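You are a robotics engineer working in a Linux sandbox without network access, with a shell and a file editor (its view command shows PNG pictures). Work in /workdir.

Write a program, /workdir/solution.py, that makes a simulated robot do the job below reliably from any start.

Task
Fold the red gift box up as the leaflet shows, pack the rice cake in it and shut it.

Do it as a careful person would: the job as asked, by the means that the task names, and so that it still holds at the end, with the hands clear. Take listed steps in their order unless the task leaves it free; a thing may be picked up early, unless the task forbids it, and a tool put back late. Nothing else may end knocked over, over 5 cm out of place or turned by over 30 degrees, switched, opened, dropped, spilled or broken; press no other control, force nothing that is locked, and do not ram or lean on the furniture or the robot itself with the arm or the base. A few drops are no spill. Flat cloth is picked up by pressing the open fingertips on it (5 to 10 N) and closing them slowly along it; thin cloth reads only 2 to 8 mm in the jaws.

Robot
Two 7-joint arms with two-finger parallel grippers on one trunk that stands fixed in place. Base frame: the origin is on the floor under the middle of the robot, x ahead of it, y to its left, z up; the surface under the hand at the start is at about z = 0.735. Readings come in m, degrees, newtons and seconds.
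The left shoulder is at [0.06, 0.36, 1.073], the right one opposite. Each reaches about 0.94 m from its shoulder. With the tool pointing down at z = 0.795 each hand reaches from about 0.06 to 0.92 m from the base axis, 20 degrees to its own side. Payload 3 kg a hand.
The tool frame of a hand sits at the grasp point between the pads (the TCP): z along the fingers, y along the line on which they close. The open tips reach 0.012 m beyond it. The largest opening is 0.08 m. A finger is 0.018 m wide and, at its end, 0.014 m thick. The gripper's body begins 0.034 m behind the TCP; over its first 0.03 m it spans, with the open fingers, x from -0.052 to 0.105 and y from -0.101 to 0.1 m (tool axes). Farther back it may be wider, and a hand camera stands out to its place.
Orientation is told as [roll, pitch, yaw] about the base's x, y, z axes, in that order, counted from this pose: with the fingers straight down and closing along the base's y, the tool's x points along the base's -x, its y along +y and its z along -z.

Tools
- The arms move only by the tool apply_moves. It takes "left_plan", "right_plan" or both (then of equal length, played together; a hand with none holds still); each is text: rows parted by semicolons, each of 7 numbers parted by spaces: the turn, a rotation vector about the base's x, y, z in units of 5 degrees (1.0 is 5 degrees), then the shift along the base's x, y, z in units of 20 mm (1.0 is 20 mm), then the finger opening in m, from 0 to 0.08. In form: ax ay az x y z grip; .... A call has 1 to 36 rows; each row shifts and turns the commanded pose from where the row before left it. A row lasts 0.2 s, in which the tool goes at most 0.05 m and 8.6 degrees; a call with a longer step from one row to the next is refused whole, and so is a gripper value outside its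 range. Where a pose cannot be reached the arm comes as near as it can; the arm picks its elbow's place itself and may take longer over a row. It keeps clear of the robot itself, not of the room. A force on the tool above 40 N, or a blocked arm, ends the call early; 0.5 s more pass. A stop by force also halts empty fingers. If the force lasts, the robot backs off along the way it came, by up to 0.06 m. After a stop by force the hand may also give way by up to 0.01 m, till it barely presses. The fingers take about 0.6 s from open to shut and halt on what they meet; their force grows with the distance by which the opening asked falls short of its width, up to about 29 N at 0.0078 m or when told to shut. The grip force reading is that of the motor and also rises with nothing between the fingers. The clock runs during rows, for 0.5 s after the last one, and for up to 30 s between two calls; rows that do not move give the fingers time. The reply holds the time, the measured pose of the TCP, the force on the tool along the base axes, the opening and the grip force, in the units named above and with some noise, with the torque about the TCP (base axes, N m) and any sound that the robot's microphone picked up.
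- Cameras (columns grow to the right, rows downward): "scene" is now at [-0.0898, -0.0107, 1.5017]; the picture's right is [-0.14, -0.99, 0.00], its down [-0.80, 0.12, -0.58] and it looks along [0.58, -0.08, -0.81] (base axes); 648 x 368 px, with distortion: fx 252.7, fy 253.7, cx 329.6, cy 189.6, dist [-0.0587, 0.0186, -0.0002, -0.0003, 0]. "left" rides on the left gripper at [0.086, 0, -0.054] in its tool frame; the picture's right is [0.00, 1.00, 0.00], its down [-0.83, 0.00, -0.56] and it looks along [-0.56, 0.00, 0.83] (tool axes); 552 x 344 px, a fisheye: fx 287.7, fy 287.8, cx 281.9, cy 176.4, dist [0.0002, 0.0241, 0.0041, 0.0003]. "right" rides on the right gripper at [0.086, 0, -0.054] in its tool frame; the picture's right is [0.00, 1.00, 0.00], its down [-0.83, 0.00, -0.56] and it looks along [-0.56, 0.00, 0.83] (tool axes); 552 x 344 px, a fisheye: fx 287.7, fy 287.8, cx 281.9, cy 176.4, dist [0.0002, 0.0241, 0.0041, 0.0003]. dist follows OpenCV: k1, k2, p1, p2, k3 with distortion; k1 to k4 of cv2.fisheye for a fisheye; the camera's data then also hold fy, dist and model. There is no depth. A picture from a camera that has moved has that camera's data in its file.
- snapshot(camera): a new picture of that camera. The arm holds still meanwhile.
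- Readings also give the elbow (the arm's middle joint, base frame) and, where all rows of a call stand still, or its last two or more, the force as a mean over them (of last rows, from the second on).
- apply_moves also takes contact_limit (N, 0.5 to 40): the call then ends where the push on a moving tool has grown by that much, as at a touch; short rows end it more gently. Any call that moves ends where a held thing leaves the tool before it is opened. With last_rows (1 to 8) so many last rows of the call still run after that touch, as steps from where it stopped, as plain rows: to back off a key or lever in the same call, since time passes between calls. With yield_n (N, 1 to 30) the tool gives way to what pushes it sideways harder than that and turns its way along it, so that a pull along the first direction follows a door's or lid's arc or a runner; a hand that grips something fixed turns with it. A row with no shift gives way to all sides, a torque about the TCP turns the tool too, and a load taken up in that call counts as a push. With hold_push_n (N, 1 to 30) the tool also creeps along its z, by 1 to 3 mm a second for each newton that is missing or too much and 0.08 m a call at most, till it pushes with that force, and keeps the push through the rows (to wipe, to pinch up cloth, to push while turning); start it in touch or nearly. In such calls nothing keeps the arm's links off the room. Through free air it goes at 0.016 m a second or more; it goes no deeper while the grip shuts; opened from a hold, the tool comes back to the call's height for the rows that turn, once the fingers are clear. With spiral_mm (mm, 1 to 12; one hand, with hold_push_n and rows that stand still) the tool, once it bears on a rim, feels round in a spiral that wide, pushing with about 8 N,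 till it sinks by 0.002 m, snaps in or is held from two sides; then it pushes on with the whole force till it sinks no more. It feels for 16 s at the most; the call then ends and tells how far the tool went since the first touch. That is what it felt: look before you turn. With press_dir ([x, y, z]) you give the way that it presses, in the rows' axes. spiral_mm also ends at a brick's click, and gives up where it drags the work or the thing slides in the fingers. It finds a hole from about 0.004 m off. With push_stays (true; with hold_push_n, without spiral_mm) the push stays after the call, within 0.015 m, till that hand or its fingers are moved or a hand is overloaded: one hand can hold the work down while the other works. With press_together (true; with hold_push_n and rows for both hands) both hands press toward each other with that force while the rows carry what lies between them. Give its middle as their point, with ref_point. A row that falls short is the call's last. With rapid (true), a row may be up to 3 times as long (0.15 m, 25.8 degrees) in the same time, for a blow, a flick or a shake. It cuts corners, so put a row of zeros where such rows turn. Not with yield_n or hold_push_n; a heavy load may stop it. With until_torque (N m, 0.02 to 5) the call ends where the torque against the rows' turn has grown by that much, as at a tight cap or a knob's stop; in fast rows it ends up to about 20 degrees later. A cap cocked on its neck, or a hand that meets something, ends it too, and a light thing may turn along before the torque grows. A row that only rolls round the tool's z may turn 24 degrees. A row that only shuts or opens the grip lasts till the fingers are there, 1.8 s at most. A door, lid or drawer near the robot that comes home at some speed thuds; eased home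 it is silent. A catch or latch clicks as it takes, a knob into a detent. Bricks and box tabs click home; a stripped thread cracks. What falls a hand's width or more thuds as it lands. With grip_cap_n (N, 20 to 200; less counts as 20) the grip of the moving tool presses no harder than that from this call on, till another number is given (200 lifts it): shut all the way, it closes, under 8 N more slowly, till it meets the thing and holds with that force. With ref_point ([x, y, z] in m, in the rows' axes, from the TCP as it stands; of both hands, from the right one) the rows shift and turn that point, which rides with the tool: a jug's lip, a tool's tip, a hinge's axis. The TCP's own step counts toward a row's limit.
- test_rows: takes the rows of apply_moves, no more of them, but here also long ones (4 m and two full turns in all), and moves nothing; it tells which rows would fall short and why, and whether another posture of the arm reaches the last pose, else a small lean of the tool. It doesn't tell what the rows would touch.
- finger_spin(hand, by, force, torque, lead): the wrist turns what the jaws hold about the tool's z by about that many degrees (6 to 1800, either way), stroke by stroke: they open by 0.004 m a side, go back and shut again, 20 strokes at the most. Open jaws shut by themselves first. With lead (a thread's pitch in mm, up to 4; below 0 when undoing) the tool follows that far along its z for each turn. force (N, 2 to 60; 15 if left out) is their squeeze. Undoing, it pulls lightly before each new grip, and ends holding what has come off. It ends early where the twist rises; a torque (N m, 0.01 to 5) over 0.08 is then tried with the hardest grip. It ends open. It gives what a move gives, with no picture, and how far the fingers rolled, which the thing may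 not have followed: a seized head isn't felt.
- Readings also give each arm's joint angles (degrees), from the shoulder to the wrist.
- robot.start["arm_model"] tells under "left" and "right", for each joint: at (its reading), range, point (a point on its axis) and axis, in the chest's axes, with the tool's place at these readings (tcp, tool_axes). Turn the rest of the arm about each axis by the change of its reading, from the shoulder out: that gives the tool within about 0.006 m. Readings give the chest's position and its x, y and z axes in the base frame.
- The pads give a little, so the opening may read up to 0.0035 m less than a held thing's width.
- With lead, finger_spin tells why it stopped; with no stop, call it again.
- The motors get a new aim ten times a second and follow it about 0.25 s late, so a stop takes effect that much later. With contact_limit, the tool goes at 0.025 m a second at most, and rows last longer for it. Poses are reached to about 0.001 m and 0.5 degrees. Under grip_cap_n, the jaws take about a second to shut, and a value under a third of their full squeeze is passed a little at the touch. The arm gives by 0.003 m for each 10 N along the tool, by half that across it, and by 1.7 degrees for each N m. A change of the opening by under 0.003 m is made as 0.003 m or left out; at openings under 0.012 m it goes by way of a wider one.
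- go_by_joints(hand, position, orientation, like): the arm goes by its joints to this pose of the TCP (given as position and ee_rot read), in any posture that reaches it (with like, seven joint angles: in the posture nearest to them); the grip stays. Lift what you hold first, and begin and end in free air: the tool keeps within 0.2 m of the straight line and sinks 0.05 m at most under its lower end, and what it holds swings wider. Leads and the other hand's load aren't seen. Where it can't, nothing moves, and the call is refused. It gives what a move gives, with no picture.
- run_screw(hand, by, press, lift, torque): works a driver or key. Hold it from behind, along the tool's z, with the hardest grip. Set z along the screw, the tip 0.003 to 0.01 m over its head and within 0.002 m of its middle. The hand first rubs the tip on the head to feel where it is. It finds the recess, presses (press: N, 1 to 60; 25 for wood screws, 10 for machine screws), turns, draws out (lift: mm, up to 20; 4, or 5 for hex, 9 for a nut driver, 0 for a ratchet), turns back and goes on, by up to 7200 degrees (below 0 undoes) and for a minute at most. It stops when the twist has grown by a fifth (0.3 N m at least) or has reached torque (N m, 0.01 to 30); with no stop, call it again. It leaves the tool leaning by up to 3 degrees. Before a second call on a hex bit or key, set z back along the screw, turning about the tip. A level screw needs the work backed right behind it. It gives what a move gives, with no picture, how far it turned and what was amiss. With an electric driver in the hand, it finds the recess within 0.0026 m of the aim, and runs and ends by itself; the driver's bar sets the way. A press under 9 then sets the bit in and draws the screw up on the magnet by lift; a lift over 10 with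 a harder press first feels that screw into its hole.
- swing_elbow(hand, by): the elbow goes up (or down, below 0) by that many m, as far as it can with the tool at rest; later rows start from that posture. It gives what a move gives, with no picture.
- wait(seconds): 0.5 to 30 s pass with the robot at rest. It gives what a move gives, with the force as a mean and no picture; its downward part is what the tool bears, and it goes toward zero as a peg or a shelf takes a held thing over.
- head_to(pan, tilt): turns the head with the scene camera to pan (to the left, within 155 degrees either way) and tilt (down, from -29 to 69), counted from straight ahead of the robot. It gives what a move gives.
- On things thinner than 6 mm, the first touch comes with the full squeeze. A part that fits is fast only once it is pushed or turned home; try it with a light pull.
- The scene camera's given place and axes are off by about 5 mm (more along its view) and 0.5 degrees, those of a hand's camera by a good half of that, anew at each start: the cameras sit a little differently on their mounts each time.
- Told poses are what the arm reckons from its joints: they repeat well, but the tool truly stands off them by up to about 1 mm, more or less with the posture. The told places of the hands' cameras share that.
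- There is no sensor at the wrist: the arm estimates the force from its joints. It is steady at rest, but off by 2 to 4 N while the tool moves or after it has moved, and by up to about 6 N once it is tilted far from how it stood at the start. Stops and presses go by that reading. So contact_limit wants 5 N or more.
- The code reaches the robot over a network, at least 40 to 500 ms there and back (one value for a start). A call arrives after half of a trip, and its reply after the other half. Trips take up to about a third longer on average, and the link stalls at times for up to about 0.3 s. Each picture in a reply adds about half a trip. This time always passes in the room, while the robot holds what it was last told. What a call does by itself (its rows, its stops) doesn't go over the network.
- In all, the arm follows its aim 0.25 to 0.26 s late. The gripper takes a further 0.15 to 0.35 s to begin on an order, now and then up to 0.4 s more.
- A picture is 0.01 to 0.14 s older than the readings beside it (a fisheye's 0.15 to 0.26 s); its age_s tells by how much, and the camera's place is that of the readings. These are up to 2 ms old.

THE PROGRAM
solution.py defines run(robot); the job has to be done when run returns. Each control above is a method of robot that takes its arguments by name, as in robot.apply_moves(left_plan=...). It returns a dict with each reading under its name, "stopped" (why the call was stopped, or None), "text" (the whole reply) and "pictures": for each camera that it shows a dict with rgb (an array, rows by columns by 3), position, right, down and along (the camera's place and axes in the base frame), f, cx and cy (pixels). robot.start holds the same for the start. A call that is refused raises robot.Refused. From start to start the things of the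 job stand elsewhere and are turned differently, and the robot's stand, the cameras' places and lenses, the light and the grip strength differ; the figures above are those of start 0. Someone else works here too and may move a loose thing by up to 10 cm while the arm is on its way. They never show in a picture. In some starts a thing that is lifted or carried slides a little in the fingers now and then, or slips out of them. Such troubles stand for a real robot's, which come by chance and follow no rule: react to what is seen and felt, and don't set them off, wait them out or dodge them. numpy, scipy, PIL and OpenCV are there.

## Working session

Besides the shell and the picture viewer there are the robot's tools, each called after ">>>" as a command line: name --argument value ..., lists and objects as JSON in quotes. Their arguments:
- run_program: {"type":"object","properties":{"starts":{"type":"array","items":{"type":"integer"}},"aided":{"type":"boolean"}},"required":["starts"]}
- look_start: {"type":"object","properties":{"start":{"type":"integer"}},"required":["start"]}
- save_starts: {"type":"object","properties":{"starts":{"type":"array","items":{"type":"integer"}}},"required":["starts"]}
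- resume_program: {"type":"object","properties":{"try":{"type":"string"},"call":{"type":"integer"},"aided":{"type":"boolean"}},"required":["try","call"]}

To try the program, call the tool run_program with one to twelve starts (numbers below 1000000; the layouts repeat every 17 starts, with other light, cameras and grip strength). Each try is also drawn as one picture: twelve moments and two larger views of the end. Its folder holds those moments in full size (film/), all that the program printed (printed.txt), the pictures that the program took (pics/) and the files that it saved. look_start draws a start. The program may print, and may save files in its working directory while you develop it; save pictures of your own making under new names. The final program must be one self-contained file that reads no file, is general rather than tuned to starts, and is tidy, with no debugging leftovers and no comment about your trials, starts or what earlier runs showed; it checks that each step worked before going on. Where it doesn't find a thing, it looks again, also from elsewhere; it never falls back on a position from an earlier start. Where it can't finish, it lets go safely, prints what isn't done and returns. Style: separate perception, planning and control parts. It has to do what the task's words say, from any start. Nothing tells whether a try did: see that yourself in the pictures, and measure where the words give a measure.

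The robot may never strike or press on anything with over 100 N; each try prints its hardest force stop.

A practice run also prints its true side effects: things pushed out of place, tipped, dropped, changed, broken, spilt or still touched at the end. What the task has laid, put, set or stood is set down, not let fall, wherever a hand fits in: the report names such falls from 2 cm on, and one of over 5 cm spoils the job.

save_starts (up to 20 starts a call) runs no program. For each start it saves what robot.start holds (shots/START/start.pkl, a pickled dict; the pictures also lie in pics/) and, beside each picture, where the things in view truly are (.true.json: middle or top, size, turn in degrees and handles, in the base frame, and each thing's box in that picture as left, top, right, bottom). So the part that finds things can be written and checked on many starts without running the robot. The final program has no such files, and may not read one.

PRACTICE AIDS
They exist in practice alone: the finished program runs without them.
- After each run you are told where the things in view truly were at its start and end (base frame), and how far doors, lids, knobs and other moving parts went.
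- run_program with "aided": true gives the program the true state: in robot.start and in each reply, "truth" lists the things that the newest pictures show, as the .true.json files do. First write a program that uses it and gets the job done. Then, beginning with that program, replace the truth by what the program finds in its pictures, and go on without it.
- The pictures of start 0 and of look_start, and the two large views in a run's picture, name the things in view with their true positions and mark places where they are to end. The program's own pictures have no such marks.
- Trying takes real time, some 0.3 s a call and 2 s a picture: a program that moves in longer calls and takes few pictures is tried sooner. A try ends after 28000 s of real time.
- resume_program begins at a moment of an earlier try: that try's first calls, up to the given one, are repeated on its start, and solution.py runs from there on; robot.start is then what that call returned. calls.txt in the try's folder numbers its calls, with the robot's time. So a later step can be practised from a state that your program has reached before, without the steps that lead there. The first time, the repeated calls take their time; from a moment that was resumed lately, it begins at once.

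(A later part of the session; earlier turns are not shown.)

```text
truly, parts that move: red gift box left inner wall turns from 90 (shut) to 0 (open) degrees: -0 at the start, -0 to 109.9 on the way, 97.5 at the end; red gift box left wall top turns from 90 (shut) to 0 (open) degrees: -0 at the start, -0.3 to 98 on the way, 81.7 at the end; red gift box left outer wall turns from 90 (shut) to 0 (open) degrees: 0 at the start, 0 to 90.5 on the way, 89.6 at the end; red gift box left back ear turns from 90 (shut) to 0 (open) degrees: 0 at the start, 0 to 90.6 on the way, 89.4 at the end; red gift box left lid wing turns from 90 (shut) to 0 (open) degrees: 0 at the start, 0 to 113.1 on the way, 89 at the end; red gift box left front ear turns from 90 (shut) to 0 (open) degrees: -0 at the start, -0 to 90.3 on the way, 89.4 at the end; red gift box right inner wall turns from 90 (shut) to 0 (open) degrees: -0 at the start, -0 to 110.5 on the way, 95.5 at the end; red gift box right wall top turns from 90 (shut) to 0 (open) degrees: -0 at the start, -0 to 92.1 on the way, 83.7 at the end
The box is folded, packed and shut.

start 414: the program ran to its end; ended at 436 s after 213 calls; force stops 0; side effects: none; picture: runs/076_start414/film.png
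truly, at the start (base frame, m): red gift box middle [0.434, -0.14, 0.745], turned -91.0 degrees; rice cake middle [0.545, 0.095, 0.765], turned 59.0 degrees; red gift box inside top [0.438, -0.14, 0.747], turned -91.0 degrees; red gift box left lid wing middle [0.587, -0.035, 0.745], turned to 0.0 degrees (shut 90.0, open 0.0); red gift box right lid wing middle [0.581, -0.251, 0.745], turned to 0.0 degrees (shut 90.0, open 0.0); red gift box right back ear middle [0.506, -0.256, 0.745], turned to 0.0 degrees (shut 90.0, open 0.0); red gift box right inner wall middle [0.429, -0.332, 0.745], turned to -0.0 degrees (shut 90.0, open 0.0); red gift box left back ear middle [0.511, -0.026, 0.745], turned to 0.0 degrees (shut 90.0, open 0.0); red gift box right wall top middle [0.43, -0.3, 0.745], turned to -0.0 degrees (shut 90.0, open 0.0); red gift box left inner wall middle [0.439, 0.053, 0.745], turned to -0.0 degrees (shut 90.0, open 0.0); red gift box right outer wall middle [0.431, -0.268, 0.745], turned to 0.0 degrees (shut 90.0, open 0.0); red gift box left wall top middle [0.438, 0.021, 0.745], turned to -0.0 degrees (shut 90.0, open 0.0); gift box leaflet middle [0.798, -0.148, 0.877], turned -91.0 degrees; red gift box left outer wall middle [0.437, -0.012, 0.745], turned to 0.0 degrees (shut 90.0, open 0.0); red gift box lid middle [0.585, -0.143, 0.745], turned to -0.0 degrees (shut 90.0, open 0.0); red gift box back wall middle [0.51, -0.141, 0.745], turned to -0.0 degrees (shut 90.0, open 0.0)
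truly, at the end (base frame, m): red gift box left wall top middle [0.466, -0.1, 0.805], turned to 84.1 degrees (shut 90.0, open 0.0); red gift box right wall top middle [0.464, -0.29, 0.805], turned to 83.5 degrees (shut 90.0, open 0.0); red gift box left outer wall middle [0.466, -0.096, 0.775], turned to 89.5 degrees (shut 90.0, open 0.0); red gift box right outer wall middle [0.464, -0.293, 0.775], turned to 89.6 degrees (shut 90.0, open 0.0); red gift box left lid wing middle [0.468, -0.107, 0.782], turned to 88.9 degrees (shut 90.0, open 0.0); red gift box left inner wall middle [0.466, -0.103, 0.776], turned to 95.2 degrees (shut 90.0, open 0.0); red gift box right inner wall middle [0.464, -0.286, 0.776], turned to 95.8 degrees (shut 90.0, open 0.0); red gift box lid middle [0.466, -0.195, 0.803], turned to 91.5 degrees (shut 90.0, open 0.0); red gift box front wall middle [0.418, -0.194, 0.775], turned to 89.5 degrees (shut 90.0, open 0.0); gift box work board middle [0.619, -0.144, 0.739], turned -91.0 degrees; gift box leaflet middle [0.798, -0.148, 0.877], turned -91.0 degrees
truly, parts that move: red gift box left lid wing turns from 90 (shut) to 0 (open) degrees: 0 at the start, 0 to 113.3 on the way, 88.9 at the end; red gift box right lid wing turns from 90 (shut) to 0 (open) degrees: 0 at the start, -1.5 to 110.1 on the way, 88.9 at the end; red gift box right back ear turns from 90 (shut) to 0 (open) degrees: 0 at the start, -0.1 to 90 on the way, 89.4 at the end; red gift box right inner wall turns from 90 (shut) to 0 (open) degrees: -0 at the start, -0 to 104.4 on the way, 95.8 at the end; red gift box left back ear turns from 90 (shut) to 0 (open) degrees: 0 at the start, 0 to 90.5 on the way, 89.4 at the end; red gift box right wall top turns from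 90 (shut) to 0 (open) degrees: -0 at the start, -0 to 92.2 on the way, 83.5 at the end; red gift box left inner wall turns from 90 (shut) to 0 (open) degrees: -0 at the start, -0 to 108.7 on the way, 95.2 at the end; red gift box right outer wall turns from 90 (shut) to 0 (open) degrees: 0 at the start, 0 to 90.4 on the way, 89.6 at the end
The box is folded, packed and shut.

start 418: the program ran to its end; ended at 498 s after 240 calls; force stops 0; side effects: none; picture: runs/076_start418/film.png
truly, at the start (base frame, m): red gift box middle [0.385, -0.126, 0.745], turned -89.0 degrees; rice cake middle [0.511, 0.109, 0.765], turned -166.0 degrees; red gift box inside top [0.389, -0.126, 0.747], turned -89.0 degrees; red gift box right lid wing middle [0.538, -0.23, 0.745], turned to 0.0 degrees (shut 90.0, open 0.0); red gift box right inner wall middle [0.39, -0.319, 0.745], turned to -0.0 degrees (shut 90.0, open 0.0); red gift box right back ear middle [0.462, -0.239, 0.745], turned to 0.0 degrees (shut 90.0, open 0.0); red gift box right wall top middle [0.389, -0.287, 0.745], turned to -0.0 degrees (shut 90.0, open 0.0); red gift box right outer wall middle [0.388, -0.254, 0.745], turned to 0.0 degrees (shut 90.0, open 0.0); gift box leaflet middle [0.748, -0.117, 0.877], turned -89.0 degrees; red gift box left lid wing middle [0.532, -0.014, 0.745], turned to 0.0 degrees (shut 90.0, open 0.0); red gift box left back ear middle [0.456, -0.009, 0.745], turned to 0.0 degrees (shut 90.0, open 0.0); red gift box right front ear middle [0.313, -0.243, 0.745], turned to -0.0 degrees (shut 90.0, open 0.0); red gift box lid middle [0.535, -0.122, 0.745], turned to -0.0 degrees (shut 90.0, open 0.0); gift box work board middle [0.57, -0.121,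 0.739], turned -89.0 degrees; red gift box tuck flap middle [0.606, -0.12, 0.745], turned to -0.0 degrees (shut 90.0, open 0.0); red gift box back wall middle [0.461, -0.124, 0.745], turned to -0.0 degrees (shut 90.0, open 0.0)
truly, at the end (base frame, m): red gift box right wall top middle [0.463, -0.257, 0.805], turned to 84.7 degrees (shut 90.0, open 0.0); red gift box left wall top middle [0.468, -0.067, 0.805], turned to 84.3 degrees (shut 90.0, open 0.0); red gift box right outer wall middle [0.463, -0.26, 0.775], turned to 89.5 degrees (shut 90.0, open 0.0); red gift box left outer wall middle [0.468, -0.063, 0.775], turned to 89.5 degrees (shut 90.0, open 0.0); red gift box right inner wall middle [0.463, -0.253, 0.776], turned to 94.5 degrees (shut 90.0, open 0.0); red gift box left inner wall middle [0.468, -0.071, 0.776], turned to 95.0 degrees (shut 90.0, open 0.0); red gift box lid middle [0.467, -0.162, 0.803], turned to 91.5 degrees (shut 90.0, open 0.0); red gift box front wall middle [0.419, -0.161, 0.775], turned to 89.5 degrees (shut 90.0, open 0.0); gift box work board middle [0.57, -0.121, 0.739], turned -88.0 degrees; gift box leaflet middle [0.749, -0.117, 0.877], turned -88.0 degrees
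truly, parts that move: red gift box right lid wing turns from 90 (shut) to 0 (open) degrees: 0 at the start, -0.7 to 113.6 on the way, 88.9 at the end; red gift box right inner wall turns from 90 (shut) to 0 (open) degrees: -0 at the start, -0 to 109.8 on the way, 94.5 at the end; red gift box right back ear turns from 90 (shut) to 0 (open) degrees: 0 at the start, -0.1 to 89.9 on the way, 89.4 at the end; red gift box right wall top turns from 90 (shut) to 0 (open) degrees: -0 at the start, -0 to 92.4 on the way, 84.7 at the end; red gift box right outer wall turns from 90 (shut) to 0 (open) degrees: 0 at the start, 0 to 90.4 on the way, 89.5 at the end; red gift box left lid wing turns from 90 (shut) to 0 (open) degrees: 0 at the start, 0 to 114 on the way, 88.9 at the end; red gift box left back ear turns from 90 (shut) to 0 (open) degrees: 0 at the start, 0 to 90.4 on the way, 89.4 at the end; red gift box right front ear turns from 90 (shut) to 0 (open) degrees: -0 at the start, -0 to 89.8 on the way, 89.4 at the end
The box is folded, packed and shut.

start 420: the program ran to its end; ended at 507 s after 220 calls; force stops 0; side effects: none; picture: runs/076_start420/film.png
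truly, at the start (base frame, m): red gift box middle [0.437, -0.17, 0.745], turned -88.0 degrees; rice cake middle [0.479, 0.181, 0.756], turned -2.0 degrees; red gift box inside top [0.441, -0.17, 0.747], turned -88.0 degrees; red gift box right inner wall middle [0.443, -0.363, 0.745], turned to -0.0 degrees (shut 90.0, open 0.0); red gift box right wall top middle [0.442, -0.331, 0.745], turned to -0.0 degrees (shut 90.0, open 0.0); red gift box right outer wall middle [0.441, -0.298, 0.745], turned to 0.0 degrees (shut 90.0, open 0.0); red gift box right back ear middle [0.515, -0.282, 0.745], turned to 0.0 degrees (shut 90.0, open 0.0); red gift box right front ear middle [0.366, -0.287, 0.745], turned to -0.0 degrees (shut 90.0, open 0.0); red gift box right lid wing middle [0.59, -0.273, 0.745], turned to 0.0 degrees (shut 90.0, open 0.0); red gift box back wall middle [0.513, -0.167, 0.745], turned to -0.0 degrees (shut 90.0, open 0.0); red gift box front wall middle [0.361, -0.173, 0.745], turned to 0.0 degrees (shut 90.0, open 0.0); red gift box lid middle [0.587, -0.165, 0.745], turned to -0.0 degrees (shut 90.0, open 0.0); red gift box left lid wing middle [0.583, -0.057, 0.745], turned to 0.0 degrees (shut 90.0, open 0.0); gift box work board middle [0.622, -0.164, 0.739], turned -88.0 degrees; red gift box left back ear middle [0.507, -0.053, 0.745], turned to 0.0 degrees (shut 90.0, open 0.0); red gift box left inner wall middle [0.43, 0.023, 0.745], turned to -0.0 degrees (shut 90.0, open 0.0)
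truly, at the end (base frame, m): red gift box right wall top middle [0.462, -0.297, 0.805], turned to 88.0 degrees (shut 90.0, open 0.0); red gift box left wall top middle [0.47, -0.107, 0.805], turned to 82.9 degrees (shut 90.0, open 0.0); red gift box right outer wall middle [0.462, -0.3, 0.775], turned to 89.5 degrees (shut 90.0, open 0.0); red gift box left outer wall middle [0.47, -0.104, 0.775], turned to 89.6 degrees (shut 90.0, open 0.0); red gift box left lid wing middle [0.472, -0.115, 0.782], turned to 88.9 degrees (shut 90.0, open 0.0); red gift box right inner wall middle [0.462, -0.293, 0.776], turned to 91.3 degrees (shut 90.0, open 0.0); red gift box left inner wall middle [0.47, -0.111, 0.777], turned to 96.4 degrees (shut 90.0, open 0.0); red gift box lid middle [0.467, -0.202, 0.803], turned to 91.5 degrees (shut 90.0, open 0.0); red gift box front wall middle [0.419, -0.2, 0.775], turned to 89.5 degrees (shut 90.0, open 0.0); gift box work board middle [0.622, -0.164, 0.739], turned -88.0 degrees; gift box leaflet middle [0.801, -0.158, 0.877], turned -88.0 degrees
truly, parts that move: red gift box right inner wall turns from 90 (shut) to 0 (open) degrees: -0 at the start, -0 to 109.4 on the way, 91.3 at the end; red gift box right wall top turns from 90 (shut) to 0 (open) degrees: -0 at the start, -0 to 92 on the way, 88 at the end; red gift box right outer wall turns from 90 (shut) to 0 (open) degrees: 0 at the start, 0 to 90.4 on the way, 89.5 at the end; red gift box right back ear turns from 90 (shut) to 0 (open) degrees: 0 at the start, -0.1 to 90 on the way, 89.4 at the end; red gift box right front ear turns from 90 (shut) to 0 (open) degrees: -0 at the start, -0 to 90 on the way, 89.4 at the end; red gift box right lid wing turns from 90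 (shut) to 0 (open) degrees: 0 at the start, -0.6 to 109.6 on the way, 88.9 at the end; red gift box back wall turns from 90 (shut) to 0 (open) degrees: -0 at the start, -0 to 97.5 on the way, 89.8 at the end; red gift box front wall turns from 90 (shut) to 0 (open) degrees: 0 at the start, -0.8 to 89.5 on the way, 89.5 at the end
The box is folded, packed and shut.

start 421: the program ran to its end; ended at 300 s after 186 calls; force stops 1, the hardest at 40 N; side effects: gift roll broken; picture: runs/076_start421/film.png
truly, at the start (base frame, m): red gift box middle [0.42, -0.109, 0.745], turned -89.0 degrees; rice cake middle [0.524, 0.124, 0.765], turned -92.0 degrees; red gift box inside top [0.424, -0.109, 0.747], turned -89.0 degrees; red gift box right lid wing middle [0.572, -0.214, 0.745], turned to 0.0 degrees (shut 90.0, open 0.0); red gift box right back ear middle [0.497, -0.223, 0.745], turned to 0.0 degrees (shut 90.0, open 0.0); red gift box right inner wall middle [0.424, -0.302, 0.745], turned to -0.0 degrees (shut 90.0, open 0.0); red gift box right wall top middle [0.424, -0.27, 0.745], turned to -0.0 degrees (shut 90.0, open 0.0); red gift box right outer wall middle [0.423, -0.237, 0.745], turned to 0.0 degrees (shut 90.0, open 0.0); red gift box lid middle [0.57, -0.106, 0.745], turned to -0.0 degrees (shut 90.0, open 0.0); red gift box back wall middle [0.496, -0.108, 0.745], turned to -0.0 degrees (shut 90.0, open 0.0); gift box work board middle [0.605, -0.105, 0.739], turned -89.0 degrees; red gift box tuck flap middle [0.641, -0.104, 0.745], turned to -0.0 degrees (shut 90.0, open 0.0); gift box leaflet middle [0.783, -0.101, 0.877], turned -89.0 degrees; red gift box right front ear middle [0.348, -0.226, 0.745], turned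 to -0.0 degrees (shut 90.0, open 0.0); red gift box left inner wall middle [0.415, 0.083, 0.745], turned to -0.0 degrees (shut 90.0, open 0.0); red gift box left back ear middle [0.491, 0.007, 0.745], turned to 0.0 degrees (shut 90.0, open 0.0)
truly, at the end (base frame, m): red gift box middle [0.466, -0.188, 0.745], turned -92.0 degrees; rice cake middle [0.521, 0.136, 0.765], turned -94.0 degrees; red gift box inside top [0.47, -0.188, 0.747], turned -92.0 degrees; red gift box left lid wing middle [0.539, -0.099, 0.848], turned to 75.4 degrees (shut 90.0, open 0.0); red gift box right lid wing middle [0.544, -0.3, 0.832], turned to 0.0 degrees (shut 90.0, open 0.0); red gift box left wall top middle [0.469, -0.093, 0.805], turned to 85.7 degrees (shut 90.0, open 0.0); red gift box right wall top middle [0.462, -0.283, 0.805], turned to 90.3 degrees (shut 90.0, open 0.0); red gift box left outer wall middle [0.469, -0.09, 0.775], turned to 89.5 degrees (shut 90.0, open 0.0); red gift box left inner wall middle [0.469, -0.097, 0.776], turned to 93.6 degrees (shut 90.0, open 0.0); red gift box right outer wall middle [0.462, -0.287, 0.775], turned to 89.5 degrees (shut 90.0, open 0.0); red gift box right inner wall middle [0.462, -0.279, 0.776], turned to 89.0 degrees (shut 90.0, open 0.0); red gift box tuck flap middle [0.604, -0.194, 0.875], turned to -1.5 degrees (shut 90.0, open 0.0); red gift box lid middle [0.548, -0.191, 0.832], turned to -51.3 degrees (shut 90.0, open 0.0); gift box work board middle [0.605, -0.105, 0.739], turned -89.0 degrees; gift box leaflet middle [0.783, -0.101, 0.877], turned -89.0 degrees; red gift box back wall middle [0.512, -0.19, 0.775], turned to 89.3 degrees (shut 90.0, open 0.0)
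truly, parts that move: red gift box right lid wing turns from 90 (shut) to 0 (open) degrees: 0 at the start, -0.5 to 0.4 on the way, 0 at the end; red gift box right back ear turns from 90 (shut) to 0 (open) degrees: 0 at the start, -0.2 to 89.8 on the way, 89.4 at the end; red gift box right inner wall turns from 90 (shut) to 0 (open) degrees: -0 at the start, -0 to 107.3 on the way, 89 at the end; red gift box right wall top turns from 90 (shut) to 0 (open) degrees: -0 at the start, -0 to 92.2 on the way, 90.3 at the end; red gift box right outer wall turns from 90 (shut) to 0 (open) degrees: 0 at the start, 0 to 90.4 on the way, 89.5 at the end; red gift box lid turns from 90 (shut) to 0 (open) degrees: -0 at the start, -51.5 to 4 on the way, -51.3 at the end; red gift box back wall turns from 90 (shut) to 0 (open) degrees: -0 at the start, -0 to 98.1 on the way, 89.3 at the end; red gift box tuck flap turns from 90 (shut) to 0 (open) degrees: -0 at the start, -1.5 to 2.1 on the way, -1.5 at the end
Trying to pick the rice cake up: it has not worked yet.
Trying to pick the rice cake up: it has not worked yet.
Trying to pick the rice cake up: it has not worked yet.
Stopped: could not pick the rice cake up. Not done: packing the rice cake, lid wings and tuck flap, shutting the lid.

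start 422: the program ran to its end; ended at 392 s after 216 calls; force stops 0; side effects: none; picture: runs/076_start422/film.png
truly, at the start (base frame, m): red gift box middle [0.383, -0.075, 0.745], turned -89.0 degrees; rice cake middle [0.549, 0.181, 0.765], turned -161.0 degrees; red gift box inside top [0.387, -0.075, 0.747], turned -89.0 degrees; red gift box right lid wing middle [0.534, -0.181, 0.745], turned to 0.0 degrees (shut 90.0, open 0.0); gift box leaflet middle [0.746, -0.071, 0.877], turned -89.0 degrees; red gift box right back ear middle [0.458, -0.189, 0.745], turned to 0.0 degrees (shut 90.0, open 0.0); red gift box right inner wall middle [0.385, -0.267, 0.745], turned to -0.0 degrees (shut 90.0, open 0.0); red gift box right wall top middle [0.384, -0.235, 0.745], turned to -0.0 degrees (shut 90.0, open 0.0); red gift box tuck flap middle [0.604, -0.072, 0.745], turned to -0.0 degrees (shut 90.0, open 0.0); red gift box lid middle [0.533, -0.073, 0.745], turned to -0.0 degrees (shut 90.0, open 0.0); gift box work board middle [0.568, -0.073, 0.739], turned -89.0 degrees; red gift box right outer wall middle [0.384, -0.203, 0.745], turned to 0.0 degrees (shut 90.0, open 0.0); red gift box left lid wing middle [0.532, 0.035, 0.745], turned to 0.0 degrees (shut 90.0, open 0.0); red gift box back wall middle [0.459, -0.074, 0.745], turned to -0.0 degrees (shut 90.0, open 0.0); red gift box left back ear middle [0.456, 0.041, 0.745], turned to 0.0 degrees (shut 90.0, open 0.0); red gift box left inner wall middle [0.381, 0.118, 0.745], turned to -0.0 degrees (shut 90.0, open 0.0)
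truly, at the end (base frame, m): red gift box right wall top middle [0.443, -0.258, 0.805], turned to 88.8 degrees (shut 90.0, open 0.0); red gift box left wall top middle [0.447, -0.068, 0.805], turned to 83.4 degrees (shut 90.0, open 0.0); red gift box right outer wall middle [0.443, -0.262, 0.775], turned to 89.5 degrees (shut 90.0, open 0.0); red gift box left outer wall middle [0.448, -0.065, 0.775], turned to 89.6 degrees (shut 90.0, open 0.0); red gift box right inner wall middle [0.443, -0.255, 0.776], turned to 90.5 degrees (shut 90.0, open 0.0); red gift box left inner wall middle [0.447, -0.072, 0.777], turned to 95.9 degrees (shut 90.0, open 0.0); gift box work board middle [0.568, -0.073, 0.739], turned -89.0 degrees; red gift box lid middle [0.446, -0.163, 0.803], turned to 91.5 degrees (shut 90.0, open 0.0); red gift box front wall middle [0.399, -0.162, 0.775], turned to 89.5 degrees (shut 90.0, open 0.0); gift box leaflet middle [0.747, -0.071, 0.877], turned -89.0 degrees
truly, parts that move: red gift box right lid wing turns from 90 (shut) to 0 (open) degrees: 0 at the start, -0.4 to 111.2 on the way, 88.9 at the end; red gift box right back ear turns from 90 (shut) to 0 (open) degrees: 0 at the start, -0.2 to 90 on the way, 89.4 at the end; red gift box right inner wall turns from 90 (shut) to 0 (open) degrees: -0 at the start, -0 to 109.6 on the way, 90.5 at the end; red gift box right wall top turns from 90 (shut) to 0 (open) degrees: -0 at the start, -0 to 92.1 on the way, 88.8 at the end; red gift box tuck flap turns from 90 (shut) to 0 (open) degrees: -0 at the start, -1.5 to 123.7 on the way, 88 at the end; red gift box lid turns from 90 (shut) to 0 (open) degrees: -0 at the start, -50.9 to 91.5 on the way, 91.5 at the end; red gift box right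 outer wall turns from 90 (shut) to 0 (open) degrees: 0 at the start, 0 to 90.4 on the way, 89.5 at the end; red gift box left lid wing turns from 90 (shut) to 0 (open) degrees: 0 at the start, 0 to 114.5 on the way, 88.9 at the end
The box is folded, packed and shut.

start 424: the program ran to its end; ended at 469 s after 219 calls; force stops 0; side effects: none; picture: runs/076_start424/film.png
truly, at the start (base frame, m): red gift box middle [0.476, -0.072, 0.745], turned -87.0 degrees; rice cake middle [0.621, 0.243, 0.761], turned -33.0 degrees; red gift box inside top [0.48, -0.072, 0.747], turned -87.0 degrees; red gift box right lid wing middle [0.631, -0.173, 0.745], turned to 0.0 degrees (shut 90.0, open 0.0); red gift box right back ear middle [0.556, -0.183, 0.745], turned to 0.0 degrees (shut 90.0, open 0.0); red gift box right wall top middle [0.484, -0.232, 0.745], turned to -0.0 degrees (shut 90.0, open 0.0); red gift box right outer wall middle [0.482, -0.2, 0.745], turned to -0.0 degrees (shut 90.0, open 0.0); red gift box right inner wall middle [0.485, -0.264, 0.745], turned to -0.0 degrees (shut 90.0, open 0.0); red gift box lid middle [0.626, -0.065, 0.745], turned to -0.0 degrees (shut 90.0, open 0.0); red gift box back wall middle [0.552, -0.068, 0.745], turned to -0.0 degrees (shut 90.0, open 0.0); gift box work board middle [0.661, -0.063, 0.739], turned -87.0 degrees; red gift box tuck flap middle [0.697, -0.061, 0.745], turned to -0.0 degrees (shut 90.0, open 0.0); gift box leaflet middle [0.839, -0.055, 0.877], turned -87.0 degrees; red gift box right front ear middle [0.407, -0.19, 0.745], turned to -0.0 degrees (shut 90.0, open 0.0); red gift box left lid wing middle [0.621, 0.043, 0.745], turned to 0.0 degrees (shut 90.0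, open 0.0); red gift box front wall middle [0.4, -0.075, 0.745], turned to 0.0 degrees (shut 90.0, open 0.0)
truly, at the end (base frame, m): red gift box right wall top middle [0.475, -0.257, 0.805], turned to 85.6 degrees (shut 90.0, open 0.0); red gift box left wall top middle [0.469, -0.066, 0.805], turned to 84.8 degrees (shut 90.0, open 0.0); red gift box right outer wall middle [0.475, -0.26, 0.775], turned to 89.5 degrees (shut 90.0, open 0.0); red gift box left outer wall middle [0.469, -0.063, 0.775], turned to 89.5 degrees (shut 90.0, open 0.0); red gift box right inner wall middle [0.475, -0.253, 0.776], turned to 93.7 degrees (shut 90.0, open 0.0); red gift box left lid wing middle [0.472, -0.074, 0.782], turned to 88.9 degrees (shut 90.0, open 0.0); red gift box left inner wall middle [0.469, -0.07, 0.776], turned to 94.5 degrees (shut 90.0, open 0.0); red gift box lid middle [0.473, -0.162, 0.803], turned to 91.5 degrees (shut 90.0, open 0.0); red gift box front wall middle [0.425, -0.163, 0.775], turned to 89.5 degrees (shut 90.0, open 0.0); gift box work board middle [0.661, -0.063, 0.739], turned -87.0 degrees; gift box leaflet middle [0.84, -0.055, 0.877], turned -87.0 degrees
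truly, parts that move: red gift box right lid wing turns from 90 (shut) to 0 (open) degrees: 0 at the start, -0.6 to 112.7 on the way, 88.9 at the end; red gift box right back ear turns from 90 (shut) to 0 (open) degrees: 0 at the start, 0 to 89.8 on the way, 89.4 at the end; red gift box right wall top turns from 90 (shut) to 0 (open) degrees: -0 at the start, -0 to 92.2 on the way, 85.6 at the end; red gift box right outer wall turns from 90 (shut) to 0 (open) degrees: -0 at the start, -0 to 90.4 on the way, 89.5 at the end; red gift box right inner wall turns from 90 (shut) to 0 (open) degrees: -0 at the start, -0 to 110.6 on the way, 93.7 at the end; red gift box lid turns from 90 (shut) to 0 (open) degrees: -0 at the start, -51.6 to 91.5 on the way, 91.5 at the end; red gift box back wall turns from 90 (shut) to 0 (open) degrees: -0 at the start, -0 to 91.3 on the way, 89.8 at the end; red gift box tuck flap turns from 90 (shut) to 0 (open) degrees: -0 at the start, -1.5 to 125.3 on the way, 88 at the end
The box is folded, packed and shut.
```

```bash
cd /workdir && ls runs/076_start421 && ls runs/076_start421/pics | wc -l && tail -45 runs/076_start421/calls.txt | cut -c1-260
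```

```text
calls.txt
film
film.png
pics
printed.txt
solution.py
204
142 254.4 s snapshot
143 255.3 s apply_moves
144 257.7 s apply_moves
145 257.8 s snapshot
146 257.9 s snapshot
147 258.1 s snapshot
148 260.1 s apply_moves
149 262.5 s apply_moves
150 264.9 s apply_moves
151 268.1 s apply_moves
152 269.6 s apply_moves
153 269.6 s snapshot
154 269.8 s snapshot
155 269.9 s snapshot
156 271.1 s apply_moves
157 271.2 s snapshot
158 271.3 s snapshot
159 271.4 s snapshot
160 272.3 s apply_moves
161 274.7 s apply_moves
162 274.7 s snapshot
163 274.9 s snapshot
164 274.9 s snapshot
165 276.3 s apply_moves
166 278.1 s apply_moves
167 282.1 s apply_moves
168 283.6 s apply_moves
169 283.6 s snapshot
170 283.8 s snapshot
171 283.9 s snapshot
172 285.3 s apply_moves
173 285.4 s snapshot
174 285.5 s snapshot
175 285.6 s snapshot
176 286.5 s apply_moves
177 288.9 s apply_moves
178 288.9 s snapshot
179 289.1 s snapshot
180 289.2 s snapshot
181 290.5 s apply_moves
182 293.0 s apply_moves
183 297.0 s apply_moves
184 297.8 s apply_moves
185 299.0 s apply_moves
186 300.2 s apply_moves
```

```bash
cd /workdir && sed -n 366,418p src/d_job.py && grep -n "CAKE" src/*.py
```

```text
        self.hold_right_wall()
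        self.play(MIRRORED, push_lid_back(self.now(MIRRORED), self.angle("back wall")))
        return self.folded("lid", -53, -38)

    def holds_cake(self):
        return self.arms.aim["left"].gap == CAKE_GAP and self.arms.grip("left") > 2.5

    def cake_stays(self):
        """Looks whether the cake still lies where the hand is going."""
        before, self.cake = self.cake, follow_cake(self.eyes.views(), self.board, self.cake)
        if not self.cake:
            self.cake = before
            raise Trouble("the rice cake is out of sight")
        return np.linalg.norm(self.cake.centre - before.centre) < 12

    def pick_cake(self):
        self.moved_last = ["left"]
        self.search_cake()
        for _ in range(TRIES):
            frame = cake_frame(self.cake)
            self.arms.play(frame, over_cake(self.arms.aimed(frame), 70))
            if self.cake_stays():
                break
        frame = cake_frame(self.cake)
        self.arms.play(frame, over_cake(self.arms.aimed(frame), 50)[:1])
        self.arms.play(frame, astride_cake(), contact_limit=6)
        if not self.cake_stays():
            raise Trouble("the rice cake has moved")
        self.arms.play(frame, lift_cake())
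        if not self.holds_cake():
            self.set_cake_down(self.cake)
        return self.holds_cake()

    def set_cake_down(self, place):
        frame = cake_frame(place)
        self.arms.play(frame, set_cake_down(self.arms.aimed(frame)))
        self.cake = place

    def pack_cake(self):
        self.attempt("pack the rice cake", self.lay_cake)
        self.play(MIRRORED, park(self.now(MIRRORED)))

    def lay_cake(self):
        if not self.holds_cake():
            self.attempt("pick the rice cake up", self.pick_cake)
        self.play(PLAIN, bring_cake(self.now(PLAIN)), lay_cake(0))
        if self.holds_cake():
            cake = find_held_cake(self.eyes.views(), self.arms.aim["left"])
            self.play(PLAIN, lay_cake(np.clip(-self.box.frame.from_base(cake.centre)[1], -30, 30)))
        self.look()
        return cake_is_inside(self.box, self.eyes.views())

    # Leaflet steps 6 and 7: wings, tuck flap and lid
src/b_perception.py:11:CAKE_SIZE = np.array([142.0, 43.0, 41.0])
src/b_perception.py:12:CAKE_GRIP_HEIGHT = 6  # the jaws take the cake this far above its middle
src/b_perception.py:395:CAKE_HULL = np.array([(along, girth * np.cos(angle), girth * np.sin(angle))
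src/b_perception.py:397:                      for angle in np.arange(16) * np.pi / 8]) * CAKE_SIZE / 2
src/b_perception.py:401:    return CAKE_HULL * (1 + 2 * margin / CAKE_SIZE) @ (turn("z", cake.yaw) @ turn("y", cake.pitch)).T + cake.centre
src/b_perception.py:408:    return TABLE_TOP + CAKE_SIZE[2] / 2 + (BOARD / max(1, 2 * off_board) if off_board < 1 else 0)
src/b_perception.py:432:    frame = Frame((*near[:2], TABLE_TOP + (BOARD + CAKE_SIZE[2]) / 2), 0)
src/b_perception.py:455:    return fit_cake(Cake(jaws.point + CAKE_GRIP_HEIGHT * jaws.axes[:, 2], yaw, 0), views)[0]
src/c_plan.py:93:    cakes = [Cake(board.to_base((u, BOARD_HALF[1] + 65, CAKE_SIZE[2] / 2 - BOARD)), board.yaw, 0)
src/c_plan.py:433:CAKE_GAP = 34.2  # asking for this gap gives a grip that holds the cake without denting it
src/c_plan.py:450:    return [beat(SLOW + 1, left=cake_jaws(CAKE_GRIP_HEIGHT, 72))]
src/c_plan.py:454:    return [beat(left=cake_jaws(CAKE_GRIP_HEIGHT, CAKE_GAP)), beat(rows=3), beat(FOLD, left=cake_jaws(26, CAKE_GAP))]
src/c_plan.py:458:    return [beat(30, left=[at_height(now["left"], 70), cake_jaws(70, CAKE_GAP)]),
src/c_plan.py:459:            beat(FOLD, left=cake_jaws(CAKE_GRIP_HEIGHT + 2, CAKE_GAP)),
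src/c_plan.py:460:            beat(left=cake_jaws(CAKE_GRIP_HEIGHT + 2, 60)),
src/c_plan.py:464:CAKE_LOW = Pose(np.array([7, 0, 45.0]), attitude(-90, back=-14), CAKE_GAP)
src/c_plan.py:469:    over = shifted(CAKE_LOW, u=-10, z=85)
src/c_plan.py:476:    low = shifted(CAKE_LOW, v=v)
src/d_job.py:371:        return self.arms.aim["left"].gap == CAKE_GAP and self.arms.grip("left") > 2.5
```

View /workdir/runs/076_start421/film.png

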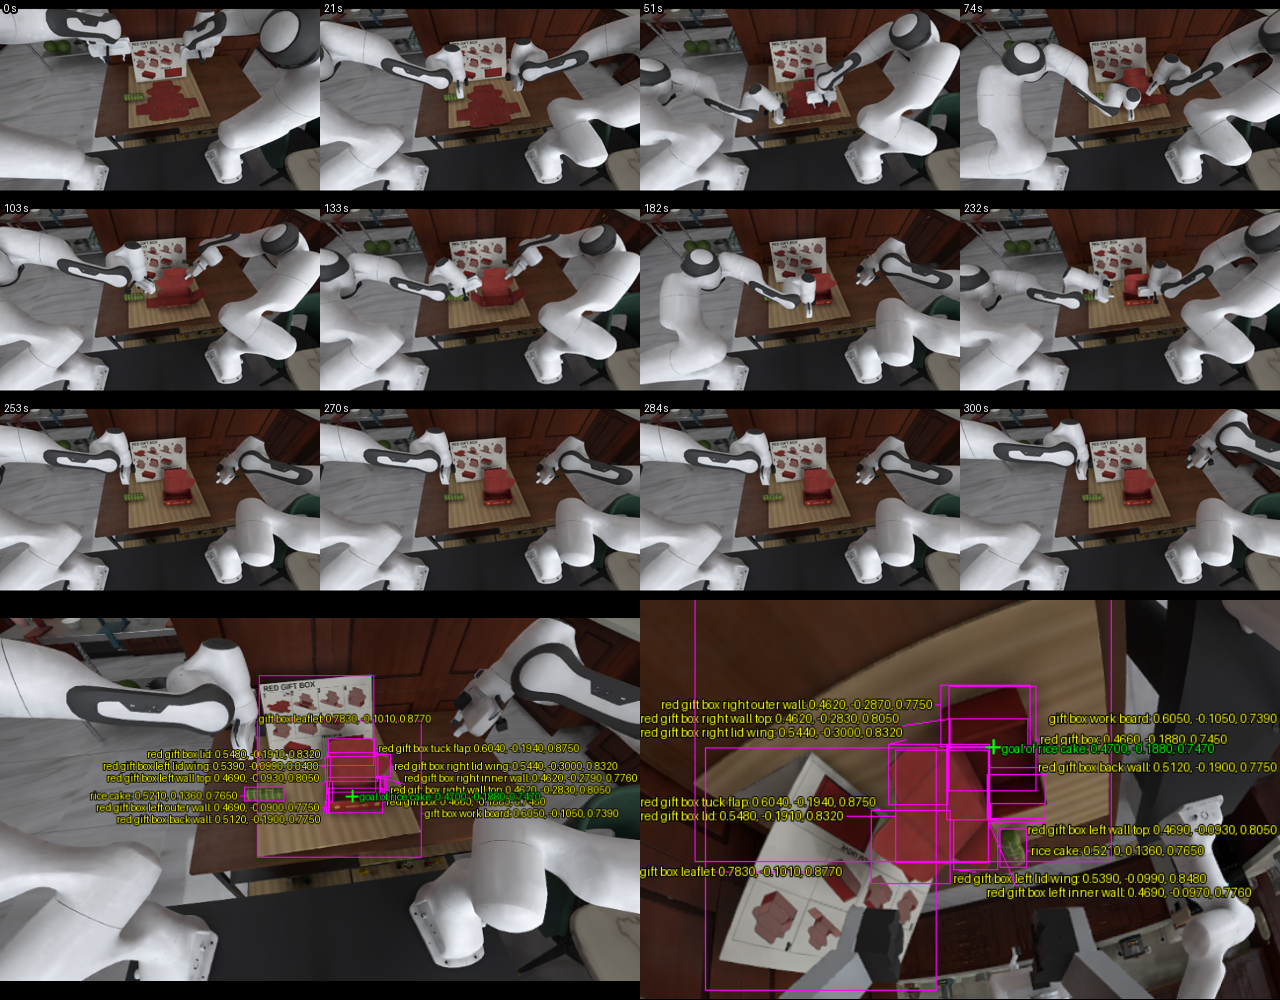

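```bash
cd /workdir && cat dev/t.sh && cat dev/g7.py && ls runs | awk -F_ '{print $1}' | sort | uniq -c | awk '$1>0{printf "%s:%s ",$2,$1}' ; echo; ls runs | grep -E "^0(38|39|4[0-4]|4[7-9]|5[0-9]|6[0-4])" | tr '\n' ' '
```

```text
t () 
{ 
    ( echo "ORDER='''$1'''";
    cat dev/g7.py ) > solution.py
}
import numpy as np,os
from scipy.spatial.transform import Rotation
def run(robot):
    out=[]; S=dict(robot.start)
    def rd(r): out.append('%.1f/%.1f%s'%(r['left_finger_gap']*1000,r['left_grip_force'],'!' if r['stopped'] else '')); return r
    Y=Rotation.from_euler('xyz',S['left_ee_rot'],degrees=True).apply([0,1,0]); X=np.cross(Y,[0,0,-1])
    def row(g,y=0,z=0,yaw=0,x=0): return '0 0 %g %g %g %g %g'%(yaw/5,*((Y*y+X*x)/20+[0,0,z/20]),g/1000)
    def go(*rs,**k):
        r=robot.apply_moves(left_plan=';'.join(x if isinstance(x,str) else row(x) for x in rs),**k); S.update(r); return r
    def grip(name,*rs,n=2,**k):
        out.append('| '+name); rd(go(*rs,**k))
        for i in range(n): r=rd(robot.wait(seconds=0.5))
        g=r['left_finger_gap']*1000
        if r['left_grip_force']<0.5*(42.5-g)-1: raise StopIteration
    def watch(n=14):
        import cv2
        t0=S['time_s']
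        ims=[np.float32(robot.snapshot(camera='left')['pictures']['left']['rgb'][305:340]).mean(2,dtype=np.float32) for i in range(n)]
        r=robot.wait(seconds=0.5); ref=np.float32(robot.snapshot(camera='left')['pictures']['left']['rgb'][305:340]).mean(2,dtype=np.float32)
        for im in ims:
            sh=[]
            for x0 in (130,340):
                q=cv2.matchTemplate(im[:,x0-50:x0+150],ref[:,x0:x0+100],cv2.TM_CCOEFF_NORMED)[0]; k=q[1:-1].argmax()+1
                sh.append(k-50+(q[k+1]-q[k-1])/(4*q[k]-2*q[k+1]-2*q[k-1]))
            out.append('%.1f'%(r['left_finger_gap']*1000+(sh[1]-sh[0])/3.4))
        out.append('(%.1fs)'%(r['time_s']-t0-1.05))
        return rd(r)
    try: exec(ORDER,{**globals(),**locals()})
    except StopIteration: pass
    go(72); print('X',*out)
002:1 003:1 004:1 005:1 006:1 007:1 008:1 009:1 010:1 011:1 012:1 013:1 014:1 015:1 016:1 017:1 018:1 019:1 020:1 021:1 022:1 023:1 024:1 025:1 026:1 027:3 028:4 029:1 030:5 031:1 032:4 033:1 034:4 035:6 036:12 037:3 038:1 039:1 040:1 041:5 042:1 043:1 044:1 045:1 046:12 047:4 048:1 049:1 050:1 051:1 052:1 053:12 054:9 055:1 056:1 057:1 058:3 059:1 060:1 061:1 062:1 063:1 064:1 065:12 066:1 067:1 068:1 069:1 070:1 071:1 072:1 073:1 074:1 075:1 076:12 
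038_start14 039_start14 040_start14 041_start10 041_start14 041_start31 041_start4 041_start48 042_start14 043_start14 044_start14 047_start103 047_start116 047_start14 047_start31 048_start14 049_start14 050_start14 051_start116 052_start116 053_start204 053_start206 053_start207 053_start209 053_start210 053_start211 053_start213 053_start214 053_start215 053_start217 053_start218 053_start219 054_start105 054_start116 054_start14 054_start209 054_start210 054_start211 054_start214 054_start217 054_start219 055_start219 056_start219 057_start219 058_start116 058_start214 058_start219 059_start210 060_start210 061_start219 062_start219 063_start219 064_start219 
```

```bash
cd /workdir && for d in $(ls runs | grep -E "^0(4[7-9]|5[0-9]|6[0-4])"); do echo "== $d: $(head -3 runs/$d/solution.py | grep -E '^ORDER' | cut -c1-400)"; cut -c1-700 runs/$d/printed.txt | head -12; done
```

```text
== 047_start103: 
== 047_start116: 
== 047_start14: 
== 047_start31: 
== 048_start14: 
X | 80 33.4/10.6!@20.6 33.4/10.7@21.7 33.4/10.1@23.4 | mov 33.6/8.6!@27.1 33.6/8.9@28.3 33.6/8.9@30.0 | 54 35.0/2.5!@33.3 31.7/3.7@34.5 34.4/2.2@36.2
== 049_start14: 
X | air 72.0/0.0@18.7 46.0/0.1@20.1 46.0 46.0 46.0 46.0 46.0 46.0/0.1@22.7 | air 72.0/0.0@24.2 46.0/0.0@25.7 46.0 46.0 46.0 46.0 46.0 46.0/0.0@28.4 | 38.4 72.0/0.0@30.2 36.9/2.3!@31.5 36.9 37.7 37.6 37.6 37.6 37.6/4.9@34.0 | ramp 71.6/0.2@35.7 35.5/9.6@37.4 35.4 35.3 35.3 35.3 35.3 35.3/9.2@40.0 | mov 72.4/0.1@42.2 34.8/11.5@43.6 34.8 32.2 29.0 34.2 34.5 34.4/1.3@46.5
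== 050_start14: 
X | ramp 35.5/9.3@20.4 35.5/8.9@21.6 35.5/9.2@23.3 | ramp 35.7/8.4@26.9 35.7/8.4@28.1 35.7/8.3@29.7 | ramp 35.5/10.2@33.7 35.3/9.0@34.9 35.3/8.5@36.6 | slow 35.0/1.7!@41.4 28.1/14.6@42.6 34.6/0.1@44.3
== 051_start116: 
X | ramp 34.6/9.5@21.0 34.8/3.1@22.4 34.6/2.2@24.3
== 052_start116: 
X | back 35.5/5.9@21.5 35.0/4.7@22.9 35.0/4.4@24.8 | back 32.8/24.5@28.4 34.7/3.0@29.8 34.7/2.4@31.7
== 053_start204: 
The box is folded, packed and shut.
== 053_start206: 
The box is folded, packed and shut.
== 053_start207: 
Trying to ease the back crease: a hand fell short.
Trying to ease the back crease: a hand fell short.
Trying to ease the back crease: a hand fell short.
Stopped: could not ease the back crease. Not done: front and back wall, ears and outer walls, inner walls, opening the lid, packing the rice cake, lid wings and tuck flap, shutting the lid.
== 053_start209: 
The box is folded, packed and shut.
== 053_start210: 
The box is folded, packed and shut.
== 053_start211: 
The box is folded, packed and shut.
== 053_start213: 
The box is folded, packed and shut.
== 053_start214: 
Trying to pick the rice cake up: it has not worked yet.
Trying to pick the rice cake up: it has not worked yet.
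Trying to pick the rice cake up: it has not worked yet.
Stopped: could not pick the rice cake up. Not done: finding the things, front and back wall, ears and outer walls, inner walls, opening the lid, packing the rice cake, lid wings and tuck flap, shutting the lid.
== 053_start215: 
The box is folded, packed and shut.
== 053_start217: 
The box is folded, packed and shut.
== 053_start218: 
The box is folded, packed and shut.
== 053_start219: 
Trying to ease the back crease: a hand fell short.
Trying to pick the rice cake up: it has not worked yet.
Trying to pick the rice cake up: it has not worked yet.
Trying to pick the rice cake up: it has not worked yet.
Stopped: could not pick the rice cake up. Not done: packing the rice cake, lid wings and tuck flap, shutting the lid.
== 054_start105: 
== 054_start116: 
== 054_start14: 
== 054_start209: 
== 054_start210: 
== 054_start211: 
== 054_start214: 
== 054_start217: 
== 054_start219: 
== 055_start219: ORDER="[([g],[34.2]) for g in (65.5,68,62.5,77,75,80,58,56,53,50,47)]"
X | [65.5]>[34.2] 29.1/15.9! 30.3/18.9 | [68]>[34.2] 34.5/3.1 34.3/2.3
== 056_start219: ORDER='''for s in (1,-1,1,-1):
X | off 34.7/10.2 34.5/2.5 34.3/2.4
== 057_start219: ORDER='''for g in (42,41,40,39.3,38.6,38,37.3,36.6,36,35):
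X | 42 40.6/3.1! 40.5/3.0 40.5/2.8 | 41 41.1/2.3 41.1/2.0 41.1/2.2 | 40 38.9/3.5! 39.3/4.0 39.3/4.0 | 39.3 33.7/13.9! 38.9/1.8 38.8/1.2 | 38.6 32.6/13.0! 38.6/1.6 38.8/0.9 | 38 38.2/1.9 38.2/1.0 38.2/1.8 | 37.3 31.8/14.6! 36.9/2.1 36.7/1.6
== 058_start116: 
X | 42 35.5/10.2! 41.8/27.3 42.1/1.6 | 41 34.7/10.3! 35.9/13.1 41.3/1.9 | 40.5 34.2/10.6! 40.7/1.2 39.8/4.9 | 40 39.2/2.7! 39.1/1.8 39.1/1.6 | 34.2 29.8/15.1! 34.7/1.8 34.7/2.2 | 34.2 32.6/3.8! 32.5/3.9 32.5/4.1
== 058_start214: 
X | 42 41.3/2.2! 41.3/1.9 41.3/1.6 | 41 34.3/12.7! 40.9/1.1 40.9/0.5 | 40.5 39.5/1.7! 39.5/1.8 39.5/1.6 | 40 39.9/1.3! 40.3/2.1 39.9/1.5 | 34.2 33.9/9.6! 33.9/9.3 33.9/8.9 | 34.2 33.9/9.7! 33.9/9.4 33.9/9.3
== 058_start219: 
X | 42 41.5/2.1! 41.5/2.1 41.5/1.7 | 41 41.1/2.0 41.1/1.7 41.1/1.9 | 40.5 41.0/2.2 40.8/2.9 40.8/2.3 | 40 34.2/13.4! 39.4/1.9 40.3/1.3 | 34.2 29.4/16.6! 34.3/2.5 34.5/2.1 | 34.2 33.7/2.8! 33.7/3.1 33.7/3.1
== 059_start210: ORDER='''for g in (42,41,40.5,40,39.3,38.6,38,37.3,36.6,36,35):
X | 42 36.0/8.7! 42.4/0.5 42.4/2.0 | 41 39.6/3.0! 39.6/2.9 39.6/2.9 | 40.5 39.6/2.5! 39.6/3.0 39.6/2.3 | 40 40.8/2.5 40.4/1.9 40.4/2.0 | 39.3 38.0/4.2! 38.0/4.4 38.0/4.4 | 38.6 38.0/4.5! 38.0/4.8 37.6/4.5 | 38 39.2/3.5 39.2/3.6 39.2/3.4 | 37.3 36.4/6.9! 36.4/7.3 36.4/7.5 | 36.6 37.2/4.9 37.2/5.0 37.2/4.8 | 36 35.2/21.1 37.2/2.5 36.0/3.0 | 35 31.2/14.6! 35.2/2.2 35.2/0.5
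== 060_start210: ORDER='''for g in (42,41.5,41,42,40.5,41,34.2,34.2):
X 
42 36.0/9.4! dt1.4 37.5 37.4 37.2 40.0 42.1 42.1 42.2 42.3 42.5 42.6 42.5 42.4 42.4 42.4 (1.4s) 42.4/1.5 
41.5 41.2/2.4 dt1.3 41.3 41.0 40.9 40.8 40.8 40.8 40.8 40.8 40.8 40.8 40.8 40.8 40.8 40.8 (1.4s) 40.8/1.7 
41 41.6/2.0 dt1.3 41.3 41.2 41.2 41.2 41.2 41.2 41.2 41.2 41.2 41.2 41.2 41.2 41.2 41.2 (1.3s) 41.2/1.7 
42 40.8/2.3! dt1.3 41.1 41.0 40.9 40.9 40.8 40.8 40.8 40.8 40.8 40.8 40.8 40.8 40.8 40.8 (1.3s) 40.8/2.1 
40.5 39.2/3.3! dt1.5 39.4 39.3 39.2 39.2 39.2 39.2 39.2 39.2 39.2 39.2 39.2 39.2 39.2 39.2 (1.3s) 39.2/3.2 
41 41.6/2.3 dt1.3 41.6 41.5 41.5 41.6 41.5 41.6 41.6 41.6 41.6 41.6 41.6 41.6 41.5 41.6 (1.3s) 41.6/2.1 
34.2 35.6/10.5 dt1.3 36.2 35.9 35.7 35.6 35.5 35.5 35.4 35.5 35.7 35.8 35.9 36.0 36.0 36.0 (1.3s) 36.0/6.8 
34.2 35.6/7.9 dt1.4 36.2 35.8 35.6 35.5 35.5 35.5 35.5 35.5 35.5 35.6 35.8 35.9 36.0 36.0 (1.2s) 36.0/6.3
== 061_start219: ORDER='''for g in (45,45,44,47,47,50,50):
X | 45 31.5/22.4! 34.8/5.6 35.0/1.6
== 062_start219: ORDER='''for g in (31,31,31):
X | 31 29.6/3.1! 31.5/2.7 31.5/2.9 31.5/2.4
== 063_start219: ORDER='''for d in (0.1,0.1,0.6,0.6):
X | 0.1 34.8/0.8! stopped in row 4 (left hand): 
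== 064_start219: ORDER='''def f(r): rd(r); out.append("F%.0f"%r["left_force"][2])
X 34.0/0.0 F-1 34.2/0.2 F1 34.2/0.7 F4 34.2/0.5 F3 34.3/1.4 F5 34.3/1.7 F12 34.3/1.2 F14 34.3/1.0 F19 34.2/0.3 F22 | 34.2/0.4 F21 34.2/0.5 F21 34.0/0.0 F-0 34.0/0.1 F-0 [([0.509, 0.113, 0.761], 2)]
```

```bash
cd /workdir && cat runs/054_start219/solution.py | head -60; for s in 105 116 14 209 210 211 214 217 219; do echo $s $(head -12 runs/054_start$s/calls.txt | awk '{printf "%s:%s:%s ",$1,$2,substr($4,1,4)}'); done; ls dev/g*.py
```

```text
"""Fold the gift box as its leaflet shows, pack the rice cake and shut the lid.

Lengths are in mm and angles in degrees unless they go to the robot. Work is planned in the box
frame: origin on the board under the middle of the box floor, u toward the lid, v to the left, z up.
"""
import contextlib
import re
from collections import namedtuple

import cv2
import numpy as np
from scipy import ndimage
from scipy.spatial.transform import Rotation

HANDS = ("left", "right")
FINGERS_DOWN = np.diag([-1.0, 1.0, -1.0])
TIP = 12.2  # how far the fingertips reach beyond the TCP

Pose = namedtuple("Pose", "point axes gap")


class Trouble(Exception):
    """A step did not go as planned."""


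def turn(axis, angle):
    return Rotation.from_euler(axis, angle, degrees=True).as_matrix()


def cos_sin(angle):
    return np.cos(np.radians(angle)), np.sin(np.radians(angle))


def steps(start, end, size=12):
    return np.linspace(start, end, int(np.ceil(abs(end - start) / size)) + 1)


def angle_between(axes, other):
    return np.degrees(np.arccos(np.clip((np.trace(axes @ other.T) - 1) / 2, -1, 1)))


class Frame:
    """A level frame on the board. Mirrored, it swaps left and right, hands included."""

    def __init__(self, origin, yaw, side=1):
        self.origin, self.yaw, self.side = np.array(origin, float), yaw, side
        self.flip = np.diag([1.0, side, 1.0])
        self.axes = turn("z", yaw) @ self.flip

    def mirrored(self, side=-1):
        return Frame(self.origin, self.yaw, self.side * side)

    def moved(self, u=0.0, v=0.0, z=0.0, yaw=0.0):
        return Frame(self.to_base((u, v, z)), self.yaw + self.side * yaw, self.side)

    def to_base(self, points):
        return np.asarray(points, float) @ self.axes.T + self.origin

    def from_base(self, points):
        return (np.asarray(points, float) - self.origin) @ self.axes
105 1:4.4:go_b 2:8.9:go_b 3:10.7:swin 4:13.1:appl 5:15.4:appl 6:17.0:appl 7:17.4:snap 8:18.0:snap 9:18.6:snap 10:19.2:snap 11:20.9:wait 12:21.4:snap
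116 1:3.9:go_b 2:6.9:go_b 3:11.9:appl 4:14.2:appl 5:16.1:appl 6:16.5:snap 7:17.2:snap 8:17.8:snap 9:18.5:snap 10:20.1:wait 11:20.5:snap 12:22.3:appl
14 1:4.1:go_b 2:7.7:go_b 3:12.5:appl 4:14.6:appl 5:15.9:appl 6:16.1:snap 7:16.4:snap 8:16.7:snap 9:17.0:snap 10:18.2:wait 11:18.4:snap 12:20.2:appl
209 1:2.1:go_b 2:5.5:go_b 3:7.1:appl 4:9.1:appl 5:11.1:appl 6:11.2:snap 7:11.3:snap 8:11.4:snap 9:11.5:snap 10:12.7:wait 11:12.7:snap 12:14.3:appl
210 1:3.4:go_b 2:7.2:go_b 3:10.9:appl 4:12.9:appl 5:14.8:appl 6:14.8:snap 7:14.9:snap 8:15.0:snap 9:15.1:snap 10:16.2:wait 11:16.2:snap 12:17.9:appl
211 1:4.2:go_b 2:7.4:go_b 3:11.5:appl 4:14.9:appl 5:16.3:appl 6:16.7:snap 7:17.3:snap 8:17.8:snap 9:18.2:snap 10:19.8:wait 11:20.1:snap 12:21.9:appl
214 1:2.3:go_b 2:7.5:go_b 3:9.7:appl 4:11.9:appl 5:13.4:appl 6:13.8:snap 7:14.3:snap 8:14.8:snap 9:15.4:snap 10:16.9:wait 11:17.3:snap 12:19.3:appl
217 1:3.8:go_b 2:8.6:go_b 3:11.6:appl 4:13.5:appl 5:14.8:appl 6:15.1:snap 7:15.2:snap 8:15.3:snap 9:15.4:snap 10:16.5:wait 11:16.5:snap 12:18.1:appl
219 1:2.6:go_b 2:6.7:go_b 3:8.9:appl 4:11.2:appl 5:12.8:appl 6:13.1:snap 7:13.6:snap 8:14.1:snap 9:14.7:snap 10:16.2:wait 11:16.6:snap 12:18.3:appl
dev/g1.py
dev/g2.py
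dev/g3.py
dev/g4.py
dev/g5.py
dev/g6.py
dev/g7.py
dev/g8.py
dev/go.py
```

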